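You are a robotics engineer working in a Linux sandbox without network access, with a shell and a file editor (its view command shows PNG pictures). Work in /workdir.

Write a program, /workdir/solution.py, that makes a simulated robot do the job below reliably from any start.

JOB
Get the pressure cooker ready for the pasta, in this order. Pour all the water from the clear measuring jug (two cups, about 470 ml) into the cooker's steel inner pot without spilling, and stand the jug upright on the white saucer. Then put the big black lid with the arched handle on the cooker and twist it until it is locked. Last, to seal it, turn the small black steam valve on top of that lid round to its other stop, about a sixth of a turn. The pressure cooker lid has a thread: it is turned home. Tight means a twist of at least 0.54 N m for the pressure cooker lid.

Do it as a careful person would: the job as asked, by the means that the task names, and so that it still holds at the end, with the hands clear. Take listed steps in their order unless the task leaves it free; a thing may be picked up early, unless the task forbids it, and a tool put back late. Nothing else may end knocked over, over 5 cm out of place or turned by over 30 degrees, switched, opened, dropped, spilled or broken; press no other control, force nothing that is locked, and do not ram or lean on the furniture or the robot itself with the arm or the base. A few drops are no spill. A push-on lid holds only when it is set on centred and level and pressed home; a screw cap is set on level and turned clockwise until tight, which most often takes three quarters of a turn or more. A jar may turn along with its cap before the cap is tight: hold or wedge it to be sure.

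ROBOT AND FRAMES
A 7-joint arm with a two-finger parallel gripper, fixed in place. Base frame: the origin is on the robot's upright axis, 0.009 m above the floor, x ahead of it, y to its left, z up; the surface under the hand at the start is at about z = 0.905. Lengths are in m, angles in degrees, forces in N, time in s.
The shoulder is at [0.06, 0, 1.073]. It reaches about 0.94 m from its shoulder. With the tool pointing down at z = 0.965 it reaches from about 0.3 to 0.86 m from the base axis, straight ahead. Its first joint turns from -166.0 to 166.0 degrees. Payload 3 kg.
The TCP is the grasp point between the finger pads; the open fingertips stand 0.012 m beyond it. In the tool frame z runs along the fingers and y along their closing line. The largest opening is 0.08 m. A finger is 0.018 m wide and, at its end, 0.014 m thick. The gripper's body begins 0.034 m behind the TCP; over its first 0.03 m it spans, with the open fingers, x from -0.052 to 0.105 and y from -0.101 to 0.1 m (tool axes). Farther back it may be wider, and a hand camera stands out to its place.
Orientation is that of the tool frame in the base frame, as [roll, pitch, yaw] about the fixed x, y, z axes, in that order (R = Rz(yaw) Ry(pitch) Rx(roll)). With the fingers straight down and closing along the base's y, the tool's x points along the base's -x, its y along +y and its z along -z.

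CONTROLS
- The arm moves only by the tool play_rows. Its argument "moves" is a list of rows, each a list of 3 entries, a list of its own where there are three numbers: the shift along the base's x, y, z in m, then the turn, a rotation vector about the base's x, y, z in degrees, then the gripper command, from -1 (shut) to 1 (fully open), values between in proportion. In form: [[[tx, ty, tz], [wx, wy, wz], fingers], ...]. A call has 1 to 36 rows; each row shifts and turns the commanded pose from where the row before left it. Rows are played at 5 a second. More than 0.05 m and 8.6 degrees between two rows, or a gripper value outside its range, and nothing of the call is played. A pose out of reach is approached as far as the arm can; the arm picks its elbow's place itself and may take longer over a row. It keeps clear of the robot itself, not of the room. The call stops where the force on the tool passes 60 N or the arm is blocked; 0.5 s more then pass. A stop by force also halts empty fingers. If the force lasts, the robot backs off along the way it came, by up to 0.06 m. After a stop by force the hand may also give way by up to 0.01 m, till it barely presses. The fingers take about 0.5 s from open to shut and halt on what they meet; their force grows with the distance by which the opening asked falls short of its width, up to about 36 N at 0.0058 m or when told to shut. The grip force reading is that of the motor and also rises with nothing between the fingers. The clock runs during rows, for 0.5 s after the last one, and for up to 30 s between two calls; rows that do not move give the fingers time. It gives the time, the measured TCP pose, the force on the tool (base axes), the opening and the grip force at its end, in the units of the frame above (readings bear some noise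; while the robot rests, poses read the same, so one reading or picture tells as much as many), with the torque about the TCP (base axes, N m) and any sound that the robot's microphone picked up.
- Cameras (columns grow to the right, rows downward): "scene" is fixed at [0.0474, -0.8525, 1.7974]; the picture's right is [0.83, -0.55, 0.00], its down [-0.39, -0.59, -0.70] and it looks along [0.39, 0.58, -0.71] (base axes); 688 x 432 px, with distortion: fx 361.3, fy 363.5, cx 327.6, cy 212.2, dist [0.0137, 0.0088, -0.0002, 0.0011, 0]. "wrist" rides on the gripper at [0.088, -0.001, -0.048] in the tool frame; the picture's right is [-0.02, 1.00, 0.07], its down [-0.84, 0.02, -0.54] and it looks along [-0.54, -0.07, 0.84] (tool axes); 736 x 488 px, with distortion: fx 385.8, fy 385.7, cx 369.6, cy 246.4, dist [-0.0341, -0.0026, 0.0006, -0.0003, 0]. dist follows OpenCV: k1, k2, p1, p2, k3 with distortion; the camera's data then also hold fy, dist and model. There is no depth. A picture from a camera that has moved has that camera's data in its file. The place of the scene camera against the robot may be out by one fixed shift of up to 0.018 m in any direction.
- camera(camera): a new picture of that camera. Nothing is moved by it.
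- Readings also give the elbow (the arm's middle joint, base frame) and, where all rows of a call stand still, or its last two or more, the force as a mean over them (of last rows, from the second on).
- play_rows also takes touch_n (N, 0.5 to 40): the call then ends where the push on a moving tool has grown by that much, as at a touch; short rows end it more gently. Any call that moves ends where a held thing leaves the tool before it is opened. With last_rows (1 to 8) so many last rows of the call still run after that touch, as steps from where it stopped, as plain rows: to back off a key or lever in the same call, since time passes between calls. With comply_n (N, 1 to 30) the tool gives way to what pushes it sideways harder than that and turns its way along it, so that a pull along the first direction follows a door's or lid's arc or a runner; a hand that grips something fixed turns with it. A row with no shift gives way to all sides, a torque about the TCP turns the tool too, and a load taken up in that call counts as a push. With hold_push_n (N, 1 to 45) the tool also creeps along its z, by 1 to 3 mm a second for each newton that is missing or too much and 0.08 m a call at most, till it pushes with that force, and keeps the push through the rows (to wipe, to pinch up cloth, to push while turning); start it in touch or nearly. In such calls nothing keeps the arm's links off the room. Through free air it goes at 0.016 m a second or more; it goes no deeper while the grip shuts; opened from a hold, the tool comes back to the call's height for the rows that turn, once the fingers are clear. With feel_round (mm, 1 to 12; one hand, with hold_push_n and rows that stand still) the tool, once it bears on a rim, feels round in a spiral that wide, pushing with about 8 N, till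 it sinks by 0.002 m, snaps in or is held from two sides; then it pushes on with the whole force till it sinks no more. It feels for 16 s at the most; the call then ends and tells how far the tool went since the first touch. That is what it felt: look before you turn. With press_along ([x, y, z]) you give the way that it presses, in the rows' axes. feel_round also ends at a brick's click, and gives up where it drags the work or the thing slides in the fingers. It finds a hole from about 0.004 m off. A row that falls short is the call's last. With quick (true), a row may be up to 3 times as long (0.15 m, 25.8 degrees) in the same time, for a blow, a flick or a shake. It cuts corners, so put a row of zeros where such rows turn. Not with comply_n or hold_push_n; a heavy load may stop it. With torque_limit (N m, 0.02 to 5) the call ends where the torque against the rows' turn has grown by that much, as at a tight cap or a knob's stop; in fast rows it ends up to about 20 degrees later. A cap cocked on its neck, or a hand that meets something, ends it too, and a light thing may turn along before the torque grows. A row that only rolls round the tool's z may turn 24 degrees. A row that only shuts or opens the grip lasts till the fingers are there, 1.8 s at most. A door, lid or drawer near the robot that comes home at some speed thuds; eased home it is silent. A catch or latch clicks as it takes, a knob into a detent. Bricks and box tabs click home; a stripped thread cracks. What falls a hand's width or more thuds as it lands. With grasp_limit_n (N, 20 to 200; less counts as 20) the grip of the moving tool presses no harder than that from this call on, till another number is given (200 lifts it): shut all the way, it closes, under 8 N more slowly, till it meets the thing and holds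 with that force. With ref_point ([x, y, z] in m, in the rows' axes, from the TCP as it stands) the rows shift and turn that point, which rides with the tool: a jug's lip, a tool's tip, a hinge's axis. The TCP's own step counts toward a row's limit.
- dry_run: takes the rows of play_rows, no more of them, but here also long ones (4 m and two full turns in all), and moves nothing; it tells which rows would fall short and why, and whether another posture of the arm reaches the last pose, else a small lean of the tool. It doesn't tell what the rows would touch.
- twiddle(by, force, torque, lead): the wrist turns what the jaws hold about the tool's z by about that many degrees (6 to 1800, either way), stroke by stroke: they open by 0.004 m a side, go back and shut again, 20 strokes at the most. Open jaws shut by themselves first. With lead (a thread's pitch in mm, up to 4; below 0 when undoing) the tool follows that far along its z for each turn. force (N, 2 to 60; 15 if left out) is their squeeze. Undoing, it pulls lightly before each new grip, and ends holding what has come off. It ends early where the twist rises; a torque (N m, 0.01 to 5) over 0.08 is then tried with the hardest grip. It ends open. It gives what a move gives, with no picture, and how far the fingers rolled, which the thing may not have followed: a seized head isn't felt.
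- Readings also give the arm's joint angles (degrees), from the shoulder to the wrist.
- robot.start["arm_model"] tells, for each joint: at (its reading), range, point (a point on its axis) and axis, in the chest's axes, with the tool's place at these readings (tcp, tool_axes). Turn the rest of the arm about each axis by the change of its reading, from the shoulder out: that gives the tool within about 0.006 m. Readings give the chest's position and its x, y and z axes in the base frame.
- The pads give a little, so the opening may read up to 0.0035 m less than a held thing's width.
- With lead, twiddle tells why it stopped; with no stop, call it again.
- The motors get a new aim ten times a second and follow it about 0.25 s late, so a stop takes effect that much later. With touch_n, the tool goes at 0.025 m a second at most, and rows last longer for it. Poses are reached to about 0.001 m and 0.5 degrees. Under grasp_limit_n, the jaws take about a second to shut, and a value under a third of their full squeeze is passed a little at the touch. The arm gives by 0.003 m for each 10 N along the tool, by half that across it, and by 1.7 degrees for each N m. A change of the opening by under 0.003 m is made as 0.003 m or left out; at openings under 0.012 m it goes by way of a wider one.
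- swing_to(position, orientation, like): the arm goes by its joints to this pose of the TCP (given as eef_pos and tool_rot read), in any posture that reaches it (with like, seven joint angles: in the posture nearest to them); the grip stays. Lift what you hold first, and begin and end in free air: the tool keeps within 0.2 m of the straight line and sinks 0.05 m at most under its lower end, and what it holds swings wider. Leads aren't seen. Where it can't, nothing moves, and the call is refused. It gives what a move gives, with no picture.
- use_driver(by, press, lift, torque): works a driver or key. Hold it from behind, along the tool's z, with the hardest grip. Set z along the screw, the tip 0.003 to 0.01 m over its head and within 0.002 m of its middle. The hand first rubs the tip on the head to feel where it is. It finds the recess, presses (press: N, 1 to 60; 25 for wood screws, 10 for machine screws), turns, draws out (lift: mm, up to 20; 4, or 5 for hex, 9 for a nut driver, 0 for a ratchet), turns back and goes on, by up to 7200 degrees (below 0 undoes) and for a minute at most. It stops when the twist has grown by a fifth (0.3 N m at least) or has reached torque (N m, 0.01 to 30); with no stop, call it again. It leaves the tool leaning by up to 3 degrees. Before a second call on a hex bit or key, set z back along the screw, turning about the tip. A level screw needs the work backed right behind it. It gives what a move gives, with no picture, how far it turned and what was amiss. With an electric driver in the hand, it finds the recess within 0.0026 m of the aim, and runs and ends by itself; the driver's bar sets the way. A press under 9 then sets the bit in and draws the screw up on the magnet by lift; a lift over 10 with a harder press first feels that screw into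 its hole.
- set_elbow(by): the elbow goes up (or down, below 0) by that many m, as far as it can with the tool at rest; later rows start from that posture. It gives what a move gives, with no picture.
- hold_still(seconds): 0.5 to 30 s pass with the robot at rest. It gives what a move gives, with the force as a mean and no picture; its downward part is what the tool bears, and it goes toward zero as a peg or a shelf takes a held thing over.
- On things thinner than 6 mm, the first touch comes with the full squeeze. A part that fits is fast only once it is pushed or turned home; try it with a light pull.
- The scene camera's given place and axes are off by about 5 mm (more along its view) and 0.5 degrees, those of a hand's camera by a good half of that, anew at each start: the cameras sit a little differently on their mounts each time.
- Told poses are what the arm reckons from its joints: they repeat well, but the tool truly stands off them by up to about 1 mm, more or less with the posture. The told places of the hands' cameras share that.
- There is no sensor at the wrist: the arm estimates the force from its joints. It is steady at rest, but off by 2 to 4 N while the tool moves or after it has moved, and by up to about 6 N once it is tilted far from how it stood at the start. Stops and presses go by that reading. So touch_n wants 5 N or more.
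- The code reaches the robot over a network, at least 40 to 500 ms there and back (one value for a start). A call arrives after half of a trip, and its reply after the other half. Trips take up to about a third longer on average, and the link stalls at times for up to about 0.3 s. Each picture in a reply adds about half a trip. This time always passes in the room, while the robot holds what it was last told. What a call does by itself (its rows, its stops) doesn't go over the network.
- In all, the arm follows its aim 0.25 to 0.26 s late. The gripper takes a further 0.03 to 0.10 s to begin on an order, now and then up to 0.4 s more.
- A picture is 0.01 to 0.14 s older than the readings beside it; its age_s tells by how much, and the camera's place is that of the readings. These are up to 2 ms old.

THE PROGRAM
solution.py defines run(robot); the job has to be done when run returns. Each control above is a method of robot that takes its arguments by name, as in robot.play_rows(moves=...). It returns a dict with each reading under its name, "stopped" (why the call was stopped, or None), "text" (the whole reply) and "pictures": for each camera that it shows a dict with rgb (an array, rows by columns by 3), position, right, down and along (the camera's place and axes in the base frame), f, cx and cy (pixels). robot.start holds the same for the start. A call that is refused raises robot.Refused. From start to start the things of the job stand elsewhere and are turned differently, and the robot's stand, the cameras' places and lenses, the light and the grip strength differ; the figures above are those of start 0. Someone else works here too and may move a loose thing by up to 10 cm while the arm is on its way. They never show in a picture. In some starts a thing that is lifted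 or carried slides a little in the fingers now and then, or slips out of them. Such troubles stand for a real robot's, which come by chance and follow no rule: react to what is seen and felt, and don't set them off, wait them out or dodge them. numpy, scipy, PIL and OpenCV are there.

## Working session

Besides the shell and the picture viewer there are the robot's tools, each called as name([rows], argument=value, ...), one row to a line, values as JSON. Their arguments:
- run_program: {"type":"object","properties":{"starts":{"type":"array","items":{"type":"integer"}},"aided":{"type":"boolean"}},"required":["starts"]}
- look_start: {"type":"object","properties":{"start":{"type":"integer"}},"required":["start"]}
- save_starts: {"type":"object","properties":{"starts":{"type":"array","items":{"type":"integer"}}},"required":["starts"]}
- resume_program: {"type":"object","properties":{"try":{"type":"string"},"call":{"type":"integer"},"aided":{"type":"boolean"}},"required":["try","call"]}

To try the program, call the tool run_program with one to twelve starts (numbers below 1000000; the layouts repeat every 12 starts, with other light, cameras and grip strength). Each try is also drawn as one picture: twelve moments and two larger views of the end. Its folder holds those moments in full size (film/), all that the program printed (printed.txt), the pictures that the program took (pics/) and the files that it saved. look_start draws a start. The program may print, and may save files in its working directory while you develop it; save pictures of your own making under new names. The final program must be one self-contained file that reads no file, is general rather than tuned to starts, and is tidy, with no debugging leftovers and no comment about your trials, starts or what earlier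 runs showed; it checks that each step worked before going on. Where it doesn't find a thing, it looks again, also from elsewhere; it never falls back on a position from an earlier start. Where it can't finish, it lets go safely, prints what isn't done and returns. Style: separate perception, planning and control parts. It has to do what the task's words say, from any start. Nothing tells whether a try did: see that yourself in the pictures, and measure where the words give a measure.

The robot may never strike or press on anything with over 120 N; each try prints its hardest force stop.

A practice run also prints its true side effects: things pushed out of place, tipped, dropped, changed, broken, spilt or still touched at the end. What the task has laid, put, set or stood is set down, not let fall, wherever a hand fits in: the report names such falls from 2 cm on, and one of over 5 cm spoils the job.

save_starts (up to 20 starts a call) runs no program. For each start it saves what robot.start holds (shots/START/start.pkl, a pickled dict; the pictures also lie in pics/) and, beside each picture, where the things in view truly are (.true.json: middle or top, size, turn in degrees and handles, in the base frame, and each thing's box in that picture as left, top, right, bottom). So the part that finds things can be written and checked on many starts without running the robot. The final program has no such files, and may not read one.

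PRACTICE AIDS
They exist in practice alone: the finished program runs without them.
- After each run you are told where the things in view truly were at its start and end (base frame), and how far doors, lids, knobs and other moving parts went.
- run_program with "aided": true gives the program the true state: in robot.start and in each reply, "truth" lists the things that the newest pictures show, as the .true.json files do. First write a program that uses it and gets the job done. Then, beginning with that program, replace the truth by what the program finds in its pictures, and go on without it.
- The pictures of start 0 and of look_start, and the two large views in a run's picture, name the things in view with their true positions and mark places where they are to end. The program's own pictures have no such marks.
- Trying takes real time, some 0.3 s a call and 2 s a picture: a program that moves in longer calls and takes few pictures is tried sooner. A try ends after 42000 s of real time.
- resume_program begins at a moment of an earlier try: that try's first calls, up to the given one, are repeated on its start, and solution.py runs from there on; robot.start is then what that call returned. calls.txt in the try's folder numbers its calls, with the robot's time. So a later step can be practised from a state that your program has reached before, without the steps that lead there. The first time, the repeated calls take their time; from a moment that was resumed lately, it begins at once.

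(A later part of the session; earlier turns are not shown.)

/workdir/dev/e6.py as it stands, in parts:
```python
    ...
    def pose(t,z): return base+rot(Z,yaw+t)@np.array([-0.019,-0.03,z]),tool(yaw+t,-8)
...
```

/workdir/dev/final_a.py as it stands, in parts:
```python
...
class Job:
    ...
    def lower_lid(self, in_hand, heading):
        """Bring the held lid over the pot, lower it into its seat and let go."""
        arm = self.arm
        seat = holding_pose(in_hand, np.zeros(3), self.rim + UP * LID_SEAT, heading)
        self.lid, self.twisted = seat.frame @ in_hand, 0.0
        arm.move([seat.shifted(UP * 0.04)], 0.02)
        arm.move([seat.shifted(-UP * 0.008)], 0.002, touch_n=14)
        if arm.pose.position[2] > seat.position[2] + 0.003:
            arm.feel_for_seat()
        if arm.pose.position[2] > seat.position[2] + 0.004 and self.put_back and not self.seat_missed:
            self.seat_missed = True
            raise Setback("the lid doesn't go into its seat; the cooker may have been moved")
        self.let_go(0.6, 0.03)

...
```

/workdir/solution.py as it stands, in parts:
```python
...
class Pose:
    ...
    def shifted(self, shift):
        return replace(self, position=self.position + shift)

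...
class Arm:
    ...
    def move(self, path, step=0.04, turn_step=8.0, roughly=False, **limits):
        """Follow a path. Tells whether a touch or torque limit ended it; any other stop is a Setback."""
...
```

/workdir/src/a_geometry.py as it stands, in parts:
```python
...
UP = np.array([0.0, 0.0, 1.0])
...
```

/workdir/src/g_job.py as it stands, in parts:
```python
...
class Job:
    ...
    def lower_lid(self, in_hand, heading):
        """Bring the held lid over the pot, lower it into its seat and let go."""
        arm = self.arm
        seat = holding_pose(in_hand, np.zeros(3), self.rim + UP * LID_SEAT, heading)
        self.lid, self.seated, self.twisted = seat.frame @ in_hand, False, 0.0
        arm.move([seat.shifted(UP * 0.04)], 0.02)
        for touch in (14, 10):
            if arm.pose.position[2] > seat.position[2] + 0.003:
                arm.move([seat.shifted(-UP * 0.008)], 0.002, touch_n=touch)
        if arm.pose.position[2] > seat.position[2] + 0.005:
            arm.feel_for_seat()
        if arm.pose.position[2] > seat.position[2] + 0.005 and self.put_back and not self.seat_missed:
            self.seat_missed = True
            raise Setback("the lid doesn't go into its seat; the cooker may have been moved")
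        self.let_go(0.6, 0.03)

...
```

```bash
cd /workdir && python3 - <<'EOF'
p='src/g_job.py'; s=open(p).read()
a="""        for touch in (14, 10):
            if arm.pose.position[2] > seat.position[2] + 0.003:
                arm.move([seat.shifted(-UP * 0.008)], 0.002, touch_n=touch)
"""
assert a in s
s=s.replace(a,"""        arm.move([seat.shifted(-UP * 0.008)], 0.002, touch_n=14)
""")
open(p,'w').write(s)
EOF
dev/build final; awk 'length>120' solution.py; cp solution.py dev/final_v3.py; cat src/a_geometry.py src/b_shapes.py src/c_core.py src/d_finders.py
```

```text
1224 solution.py
"""Pour the jug into the pressure cooker, stand it on the saucer, lock the lid on and turn the valve.

Lengths are in m, angles in degrees and forces in N, in the robot's base frame unless stated.
The parts, in order: geometry, shapes, perception, planning, control, and the job's steps.
"""
from contextlib import suppress
from dataclasses import dataclass, replace

import cv2
import numpy as np
from scipy.optimize import least_squares
from scipy.spatial.transform import Rotation

# ------------------------------------------------------------------------------------ geometry

UP = np.array([0.0, 0.0, 1.0])
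SHOULDER = np.array([0.06, 0.0, 1.073])


def toward(angle):
    """Level unit vector(s) at the given azimuth(s)."""
    angle = np.radians(angle)
    return np.stack([np.cos(angle), np.sin(angle), np.zeros_like(angle)], axis=-1)


def azimuth(vector):
    return np.degrees(np.arctan2(vector[1], vector[0]))


def bearing(point):
    """Azimuth of a point as seen from the shoulder."""
    return azimuth(point - SHOULDER)


def span(vector):
    """Length of a vector's level part."""
    return np.hypot(vector[..., 0], vector[..., 1])


def wrap(angle, lowest=-180.0, period=360.0):
    return (angle - lowest) % period + lowest


def at_height(point, z):
    return np.array([point[0], point[1], z])


def unit(vector):
    return vector / (np.linalg.norm(vector, axis=-1, keepdims=True) + 1e-12)


def turn(x=0.0, y=0.0, z=0.0):
    """Matrix of a rotation vector."""
    return cv2.Rodrigues(np.radians([x, y, z]))[0]


@dataclass(frozen=True)
class Frame:
    """A rigid placement; the columns of `axes` are its x, y and z."""
    origin: np.ndarray
    axes: np.ndarray

    @staticmethod
    def upright(origin, yaw=0.0):
        return Frame(np.array(origin, float), turn(z=yaw))

    @property
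    def yaw(self):
        return azimuth(self.axes[:, 1]) - 90

    def __call__(self, points):
        return np.asarray(points) @ self.axes.T + self.origin

    def __matmul__(self, other):
        return Frame(self(other.origin), self.axes @ other.axes)

    def inverse(self):
        return Frame(-self.origin @ self.axes, self.axes.T)


# -------------------------------------------------------------------------------------- shapes
# Each thing's own frame has its origin on its axis, at the level that it stands on, and z up.

POT_RADIUS, POT_HEIGHT, COOKER_RADIUS = 0.096, 0.231, 0.14
SAUCER_RADIUS, SAUCER_HEIGHT, SAUCER_SEAT = 0.0745, 0.02, 0.011
JUG_HEIGHT, JUG_FOOT, WATER_LEVEL = 0.145, 0.051, 0.065
LID_RADIUS, LID_RIM, LID_SEAT = 0.124, 0.028, -0.0087
VALVE_PIVOT, VALVE_TRAVEL = np.array([0.055, 0.045, 0.0]), 60.0


# How an edge shows: weights of the red, green and blue step from its left side to its right.
DARK = np.full(3, 1 / 3)
GLASS = np.array([1.5, -1.0, 0.0])
CRIMSON = np.array([0.7, -1.0, 0.3], np.float32)
ANY = np.zeros(3)


@dataclass(frozen=True)
class Edges:
    """Short pieces of outline, each with its two ends and the colour step across it."""
    ends: np.ndarray
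    cues: np.ndarray

    @property
    def middles(self):
        return self.ends.mean(axis=1)

    def __add__(self, other):
        return Edges(np.concatenate([self.ends, other.ends]), np.concatenate([self.cues, other.cues]))

    def placed(self, frame):
        return Edges(frame(self.ends), self.cues)


def circle(radius, z, inside, count=72):
    """A circle round the z axis; `radius` and `z` may also be given for each of its pieces."""
    angles = np.arange(count)[:, None] * 360 / count + [-0.5, 0.5]
    ends = toward(angles) * np.reshape(radius, (-1, 1, 1)) + UP * np.reshape(z, (-1, 1, 1))
    return Edges(ends, np.tile(inside, (count, 1)))


def polyline(corners, count, left=ANY):
    corners = np.array(corners, float)
    way = np.append(0, np.cumsum(np.linalg.norm(np.diff(corners, axis=0), axis=1)))
    points = np.column_stack([np.interp(np.linspace(0, way[-1], count + 1), way, c) for c in corners.T])
    return Edges(np.stack([points[:-1], points[1:]], axis=1), np.tile(left, (count, 1)))


def jug_radius(z):
    return 0.052 + 0.008 * z / JUG_HEIGHT


def jug_wall(angles, heights):
    """A grid of points on the jug's wall. The handle is at azimuth 0."""
    z = np.array(heights)[:, None, None]
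    return toward(np.array(angles, float)) * jug_radius(z) + UP * z


POT_EDGES = circle(POT_RADIUS, 0.0, DARK)
SAUCER_EDGES = circle(SAUCER_RADIUS, SAUCER_HEIGHT, -DARK)
FOOT_EDGES = circle(JUG_FOOT, 0.006, GLASS) + circle(0.046, 0.003, -GLASS)
JUG_HANDLE = polyline([(0.061, 0, 0.133), (0.08, 0, 0.133), (0.088, 0, 0.13), (0.0935, 0, 0.123),
                       (0.0955, 0, 0.112), (0.092, 0, 0.032)], 30, GLASS)


def water_edges(level):
    return circle(jug_radius(level) - 0.0036, level, GLASS)


def handle_edges(jug, view):
    """The two sides of the round handle of the jug at the frame `jug`, as that view sees them."""
    bar = JUG_HANDLE.placed(jug)
    side = 0.0055 * unit(np.cross(bar.ends[:, 1] - bar.ends[:, 0], bar.middles - view.camera.origin))[:, None]
    return Edges(bar.ends + side, -bar.cues) + Edges(bar.ends - side, bar.cues)


def arch_top(y):
    """Height of the lid's handle, which runs along y."""
    return 0.1064 - 3.96 * y ** 2 - 208 * y ** 4


def lid_fittings():
    """The lid's two tabs and the two upper edges of its handle."""
    x, y, z = 0.1403, 0.017, 0.0297
    tab = (polyline([(0.126, -y, z), (0.137, -y, z)], 3, DARK) + polyline([(x, -0.014, z), (x, 0.014, z)], 5, DARK)
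           + polyline([(0.137, y, z), (0.126, y, z)], 3, DARK))
    arch = polyline([(0.0163, s, arch_top(s)) for s in np.linspace(-0.07, 0.07, 29)], 28)
    return tab + arch + (tab + arch).placed(Frame.upright(np.zeros(3), 180))


LID_FITTINGS = lid_fittings()
LID_PROFILE = np.array([(0.12, 0), (0.1232, 0.02), (0.1164, 0.036), (0.1065, 0.044), (0.0955, 0.052)])
HUB_EDGES = circle(0.0092, 0.0805, ANY, 24) + circle(0.0024, 0.0805, DARK, 12)
LEVER_EDGES = (polyline([(-0.004, -0.014, 0.0755), (-0.004, -0.034, 0.0755),
                         (0.004, -0.034, 0.0755), (0.004, -0.014, 0.0755)], 24)
               + polyline([(0.004, -0.014, 0.066), (0.004, -0.033, 0.066)], 8))


def dome_edges(lid, view):
    """The outline of the rounded body of the lid at the frame `lid`, as that view sees it."""
    eye = lid.inverse()(view.camera.origin)
    radii, heights = LID_PROFILE.T
    ahead = toward(np.arange(0.0, 360, 5)) @ eye
    outermost = np.argmax((radii - ahead[:, None]) / (eye[2] - heights), axis=1)
    return circle(radii[outermost], heights[outermost], DARK).placed(lid)


def lid_edges(lid, view):
    return dome_edges(lid, view) + LID_FITTINGS.placed(lid)


# ---------------------------------------------------------------------------------- perception


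class View:
    """A picture with its camera. `mount` corrects the camera's told place (shift, rotation vector)."""

    def __init__(self, picture, mount=np.zeros(6)):
        left, _, right = np.linalg.svd(np.column_stack([picture[k] for k in ("right", "down", "along")]))
        self.told = Frame(np.array(picture["position"], float), left @ right)
        self.focal = np.array([picture["f"], picture.get("fy", picture["f"])])
        self.centre = np.array([picture["cx"], picture["cy"]])
        self.distortion = picture.get("dist", np.zeros(5))
        rgb = np.asarray(picture["rgb"], np.float32)
        self.size = np.array(rgb.shape[1::-1])
        # Differences of logarithms depend neither on the exposure nor on the colour cast.
        self.tone = np.log(cv2.GaussianBlur(rgb, (0, 0), 0.7) + 15)
        self.remount(mount)

    def remount(self, mount):
        self.camera = self.told @ Frame(mount[:3], turn(*mount[3:]))

    def project(self, points):
        local = (points - self.camera.origin) @ self.camera.axes
        depth = np.maximum(local[..., 2], 1e-3)
        x, y = local[..., 0] / depth, local[..., 1] / depth
        k1, k2, p1, p2, k3 = self.distortion
        r2 = np.minimum(x * x + y * y, 2.5)
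        gain = 1 + r2 * (k1 + r2 * (k2 + r2 * k3)) + 2 * np.clip(p1 * y + p2 * x, -0.1, 0.1)
        return np.stack([x * gain + p2 * r2, y * gain + p1 * r2], axis=-1) * self.focal + self.centre

    def shows(self, pixels, margin=3):
        return np.all((pixels >= margin) & (pixels < self.size - margin), axis=-1)


def sample(image, pixels):
    """Values of an image at a two-dimensional array of pixels."""
    return cv2.remap(image, pixels.astype(np.float32), None, cv2.INTER_LINEAR, borderMode=cv2.BORDER_REPLICATE)


def edge_profiles(view, edges, reach):
    """Each projected edge's middle and normal, and the contrast at offsets of up to `reach` pixels."""
    ends = view.project(edges.ends)
    middle, along = ends.mean(axis=1), unit(ends[:, 1] - ends[:, 0])
    normal = along[:, ::-1] * [-1, 1]
    offsets = np.arange(-reach - 1, reach + 1.1, 0.5)
    line = middle[:, None] + offsets[:, None] * normal[:, None]
    lines = [sample(view.tone, line + side * along[:, None]) for side in (-1.5, 0, 1.5)]
    tone = np.mean(lines, axis=0)

    def contrast(step):
        return np.where(edges.cues.any(axis=1)[:, None], np.einsum("ijk,ik->ij", step, edges.cues),
                        np.sqrt((step ** 2).mean(axis=2)))

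    askew = abs(contrast(lines[2] - lines[0]))[:, 2:-2]
    return middle, normal, offsets[2:-2], contrast(tone[:, 4:] - tone[:, :-4]), askew


def nearest_edges(view, edges, reach):
    """For each segment the best edge pixel nearby, its normal, its offset and a weight from 0 to 1."""
    middle, normal, offsets, strength, askew = edge_profiles(view, edges, reach)
    before, here, after = strength[:, :-2], strength[:, 1:-1], strength[:, 2:]
    peaks = np.where((here > before) & (here >= after) & (here > 2 * askew[:, 1:-1]), here, 0)
    best = np.argmax(peaks * np.exp(-(offsets[1:-1] / reach) ** 2), axis=1)
    pick = np.arange(len(best)), best
    bend = np.minimum(before[pick] - 2 * here[pick] + after[pick], -1e-6)
    offset = offsets[best + 1] + np.clip(0.25 * (before[pick] - after[pick]) / bend, -0.25, 0.25)
    weight = view.shows(middle) * np.minimum(peaks[pick] / 0.05, 1)
    return middle + offset[:, None] * normal, normal, offset, weight


def fit_edges(views, outline, guess, spread, reaches=(10, 6, 3, 2)):
    """Adjust the parameters of `outline(parameters, view)` until it lies on the views' edges.

    `spread` tells how far each parameter is expected to be from its guess.
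    """
    guess, spread = np.array(guess, float), np.array(spread, float)
    change = np.zeros(len(guess))

    def residuals(trial, matches, tolerance):
        misses = []
        for view, (pixel, normal, _, weight) in zip(views, matches):
            middle = view.project(outline(guess + trial * spread, view).middles)
            miss = ((middle - pixel) * normal).sum(axis=1) / tolerance
            misses.append(weight * tolerance * np.sign(miss) * np.sqrt(np.log1p(miss ** 2)))
        return np.concatenate(misses + [trial])

    for reach in reaches:
        matches = [nearest_edges(view, outline(guess + change * spread, view), reach) for view in views]
        change = least_squares(residuals, change, args=(matches, reach / 4), method="lm", max_nfev=200).x
    return guess + change * spread


def support(view, edges, tolerance=1.2):
    """The share of the segments in view that lie on an edge; 0 if too few of them are in view."""
    seen = view.shows(view.project(edges.middles))
    if seen.mean() < 0.25:
        return 0.0
    _, _, offset, weight = nearest_edges(view, edges, 4)
    return float(np.mean((weight * (abs(offset) < tolerance))[seen]))


def circle_votes(view, grid, radius, inside, sharpness):
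    """For each point of a level grid, how much of a circle round it the view shows, from 0 to 1."""
    cell = grid[0, 1, 0] - grid[0, 0, 0]
    pixels = view.project(grid)
    grey = cv2.GaussianBlur(sample(view.tone @ inside, pixels), (0, 0), 0.8)
    slope = np.stack(np.gradient(grey)[::-1], axis=-1) * view.shows(pixels, 6)[..., None]
    size = np.linalg.norm(slope, axis=-1)
    clarity = np.minimum(size / sharpness, 1)
    votes = np.zeros_like(grey)
    spokes = toward(np.arange(0, 360, 7.5))[:, :2]
    for spoke in spokes:
        facing = slope @ spoke / (size + 1e-6)
        match = (clarity * np.maximum(facing, 0) ** 8).astype(np.float32)
        shift = np.column_stack([np.eye(2), -spoke * radius / cell])
        votes += cv2.warpAffine(match, shift, grey.shape[::-1])
    return votes / len(spokes)


def find_circles(view, around, extent, radius, inside, count=1, cell=0.003, sharpness=0.02):
    """The likeliest middles of a level circle near `around` and at its height.

    An edge counts fully from a contrast of `sharpness` per cell on.
    """
    steps = np.arange(-extent - radius, extent + radius, cell)
    grid = around + np.stack([*np.meshgrid(steps, steps), np.zeros((len(steps),) * 2)], axis=-1)
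    votes = circle_votes(view, grid, radius, inside, sharpness) * (span(grid - around) < extent)
    found = []
    for _ in range(count):
        best = np.unravel_index(np.argmax(votes), votes.shape)
        found.append(grid[best])
        votes[span(grid - grid[best]) < radius] = 0
    return found


KNOWN = 0.0003  # the spread of a height that is known beforehand


@dataclass(frozen=True)
class Sighting:
    """Where a thing seems to be, and how well (0 to 1) the pictures bear that out."""
    frame: Frame
    score: float
    water: float = None


def mean_support(views, outline):
    return float(np.mean([support(view, outline(view)) for view in views]))


def best_of(sightings):
    return max(sightings, key=lambda sighting: sighting.score)


def fit_round(views, edges, origin, height_spread=KNOWN):
    """Refine the place of a round thing."""
    origin = fit_edges(views, lambda place, _: edges.placed(Frame.upright(place)), origin, [0.01, 0.01, height_spread])
    frame = Frame.upright(origin)
    return Sighting(frame, mean_support(views, lambda _: edges.placed(frame)))


def find_pot(view, around, extent, height_spread=KNOWN):
    """The middle of the inner pot's rim."""
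    return best_of(fit_round([view], POT_EDGES, middle, height_spread)
                   for middle in find_circles(view, around, extent, POT_RADIUS, DARK, sharpness=0.06))


def calibrate_on_pot(views, rim):
    """Fit the rim's middle together with the error of the hand camera's mount."""
    def outline(values, view):
        view.remount(values[3:])
        return POT_EDGES.placed(Frame.upright(values[:3]))

    values = fit_edges(views, outline, [*rim, *np.zeros(6)], [0.02] * 3 + [0.003] * 3 + [0.3] * 3, (14, 10, 6, 3, 2))
    score = min(support(view, outline(values, view)) for view in views)
    return Sighting(Frame.upright(values[:3]), score), values[3:]


def find_saucer(view, around, extent):
    middles = find_circles(view, around + UP * SAUCER_HEIGHT, extent, SAUCER_RADIUS, -DARK, count=3)
    return best_of(fit_round([view], SAUCER_EDGES, at_height(middle, around[2])) for middle in middles)


def redness(view, width=21):
    """How much each pixel stands out as a red stroke less than `width` pixels wide."""
    return cv2.morphologyEx(view.tone @ CRIMSON, cv2.MORPH_TOPHAT, np.ones((width, width), np.uint8))


def print_contrast(view, red, jug):
    """How clearly (0 to 1) the rows of the jug's red scale show against the gaps between them."""
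    angles = np.arange(-108, -46, 2)
    rows, gaps = (view.project(jug(jug_wall(angles, heights)))
                  for heights in ((0.087, 0.089, 0.091, 0.113, 0.115, 0.117), (0.076, 0.102, 0.128)))
    contrast = np.mean(sample(red, rows) * view.shows(rows)) - np.mean(sample(red, gaps))
    return float(np.tanh(max(contrast, 0) / 0.1))


def jug_base_edges(jug, water):
    """The clear wall doesn't show; the water's surface does, or the foot where there is no water."""
    return (FOOT_EDGES if water is None else water_edges(water)).placed(jug)


def fit_jug(views, jug, water):
    def outline(values, view):
        frame = Frame.upright(values[:3], values[3])
        return jug_base_edges(frame, water and values[4]) + handle_edges(frame, view)

    spread = [0.005, 0.005, KNOWN if water else 0.005, 4, 0.01]
    values = fit_edges(views, outline, [*jug.origin, jug.yaw, water or 0], spread, (6, 4, 3, 2))
    frame, water = Frame.upright(values[:3], values[3]), water and values[4]
    score = np.sqrt(mean_support(views, lambda _: jug_base_edges(frame, water))
                    * mean_support(views, lambda view: handle_edges(frame, view)))
    return Sighting(frame, score, water)


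def orient_jug(views, origin, water):
    """Find which way the handle of a jug at about that place points."""
    values = fit_edges(views, lambda trial, _: jug_base_edges(Frame.upright(trial[:3]), water and trial[3]),
                       [*origin, water or 0], [0.01, 0.01, KNOWN if water else 0.005, 0.01])
    reds = [redness(view) for view in views]

    def evidence(jug):
        return sum(support(view, handle_edges(jug, view), 2) + 0.5 * print_contrast(view, red, jug)
                   for view, red in zip(views, reds))

    jug = max((Frame.upright(values[:3], yaw) for yaw in np.arange(0, 360, 1.5)), key=evidence)
    return fit_jug(views, jug, water and values[3])


def find_jug(view, around, extent, water):
    level, radius = (0.006, JUG_FOOT) if water is None else (water, jug_radius(water) - 0.0036)
    middles = find_circles(view, around + UP * level, extent, radius, GLASS, count=3)
    return best_of(orient_jug([view], at_height(middle, around[2]), water) for middle in middles)


def fit_lid(views, lid, height_spread=KNOWN):
    values = fit_edges(views, lambda trial, view: lid_edges(Frame.upright(trial[:3], trial[3]), view),
                       [*lid.origin, lid.yaw], [0.01, 0.01, height_spread, 4])
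    frame = Frame.upright(values[:3], values[3])
    return Sighting(frame, mean_support(views, lambda view: lid_edges(frame, view)))


def find_lid(view, around, extent, height_spread=KNOWN):
    """The lid, with its yaw known but for half a turn."""
    sightings = []
    middles = find_circles(view, around + UP * LID_RIM, extent, LID_RADIUS, DARK, count=2, cell=0.005, sharpness=0.1)
    for middle in middles:
        origin = fit_edges([view], lambda place, _: dome_edges(Frame.upright(place), view),
                           at_height(middle, around[2]), [0.01, 0.01, height_spread], (16, 10, 6, 3))
        lid = max((Frame.upright(origin, yaw) for yaw in range(180)),
                  key=lambda frame: support(view, LID_FITTINGS.placed(frame), 2))
        sightings.append(fit_lid([view], lid, height_spread))
    return best_of(sightings)


def find_hub(views, lid):
    return fit_round(views, HUB_EDGES, lid(VALVE_PIVOT))


def orient_lid(views, lid):
    """Of the lid's two frames, half a turn apart, the one that has the valve where the views show it."""
    return max((Frame.upright(lid.origin, lid.yaw + flip) for flip in (0, 180)),
               key=lambda frame: find_hub(views, frame).score)


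def find_valve(view, lid):
    """The frame at the valve's pivot, turned like the lid, and how far the valve's lever is turned."""
    hub = find_hub([view], lid)

    def lever(angle):
        return LEVER_EDGES.placed(Frame.upright(hub.frame.origin, lid.yaw + angle))

    angle = max(np.arange(-15, VALVE_TRAVEL + 15), key=lambda trial: support(view, lever(trial), 2))
    angle, = fit_edges([view], lambda trial, _: lever(trial[0]), [angle], [5], (3, 2))
    return Sighting(Frame.upright(hub.frame.origin, lid.yaw), min(hub.score, support(view, lever(angle), 2))), angle


class JugTracker:
    """Follows the jug's sagging and sliding in the fingers by its red scale, learnt at the grasp."""

    def __init__(self, view, jug, tool):
        self.pivot = jug.inverse()(tool.origin)
        self.as_grasped = tool.inverse() @ jug
        self.slip = np.zeros(4)
        grid = jug_wall(np.arange(-100, -34, 1.0), np.arange(0.052, 0.13, 0.001))
        self.points = grid[view.shows(view.project(jug(grid)))]
        self.patterns = {blur: self.values(image, view, jug(self.points)[None])[0]
                         for blur, image in self.images(view).items()}

    @staticmethod
    def images(view):
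        red = np.minimum(redness(view, 41), 0.5)
        return {blur: cv2.GaussianBlur(red, (0, 0), blur) for blur in (6, 3, 1.5)}

    @staticmethod
    def values(image, view, points):
        return sample(image, view.project(points))

    def in_hand(self, slip=None):
        """The jug's frame in the tool's, given its sag, its swivel and its slide outward and upward."""
        sag, swivel, outward, upward = self.slip if slip is None else slip
        axes = turn(y=-sag) @ turn(z=swivel)
        return self.as_grasped @ Frame(self.pivot - axes @ self.pivot + [outward, 0, upward], axes)

    def mismatch(self, view, tool, image, pattern, slips, stride=1):
        """For each slip, the differences between the normalised patterns, learnt and seen."""
        points = np.array([(tool @ self.in_hand(slip))(self.points[::stride]) for slip in slips])
        seen, pattern = self.values(image, view, points), pattern[::stride]
        return unit(seen - seen.mean(axis=1, keepdims=True)) - unit(pattern - pattern.mean())

    def refine(self, view, tool, images, slip, blurs):
        """The best slip near the given one, with its correlation."""
        steps = np.diag([0.2, 0.2, 0.0003, 0.0003])
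        for blur in np.repeat(blurs, 6):
            trials = [slip, *(slip + steps), *(slip - steps)]
            errors = self.mismatch(view, tool, images[blur], self.patterns[blur], trials)
            slip = slip - np.linalg.lstsq((errors[1:5] - errors[5:]).T / 2, errors[0], rcond=None)[0] @ steps
        # The scale's rows look alike, so a slide of over half a row isn't believed.
        return slip, (1 - (errors[0] ** 2).sum() / 2) * (abs(slip - self.slip)[2:].max() < 0.014)

    def update(self, view, tool):
        """Take the slip from a new picture; tells whether the scale was recognised in it."""
        images = self.images(view)
        ranges = np.arange(-9, 31, 1.5), (-3, 0, 3), np.arange(-2, 3) * 0.003, np.arange(-4, 2) * 0.003
        slips = self.slip + np.stack(np.meshgrid(*ranges), axis=-1).reshape(-1, 4)
        rough = slips[np.argmin((self.mismatch(view, tool, images[6], self.patterns[6], slips, 7) ** 2).sum(axis=1))]
        slip, correlation = max(self.refine(view, tool, images, self.slip, (3, 1.5)),
                                self.refine(view, tool, images, rough, (6, 3, 1.5)), key=lambda fit: fit[1])
        if correlation > 0.5:
            self.slip = slip
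        return correlation > 0.5
```

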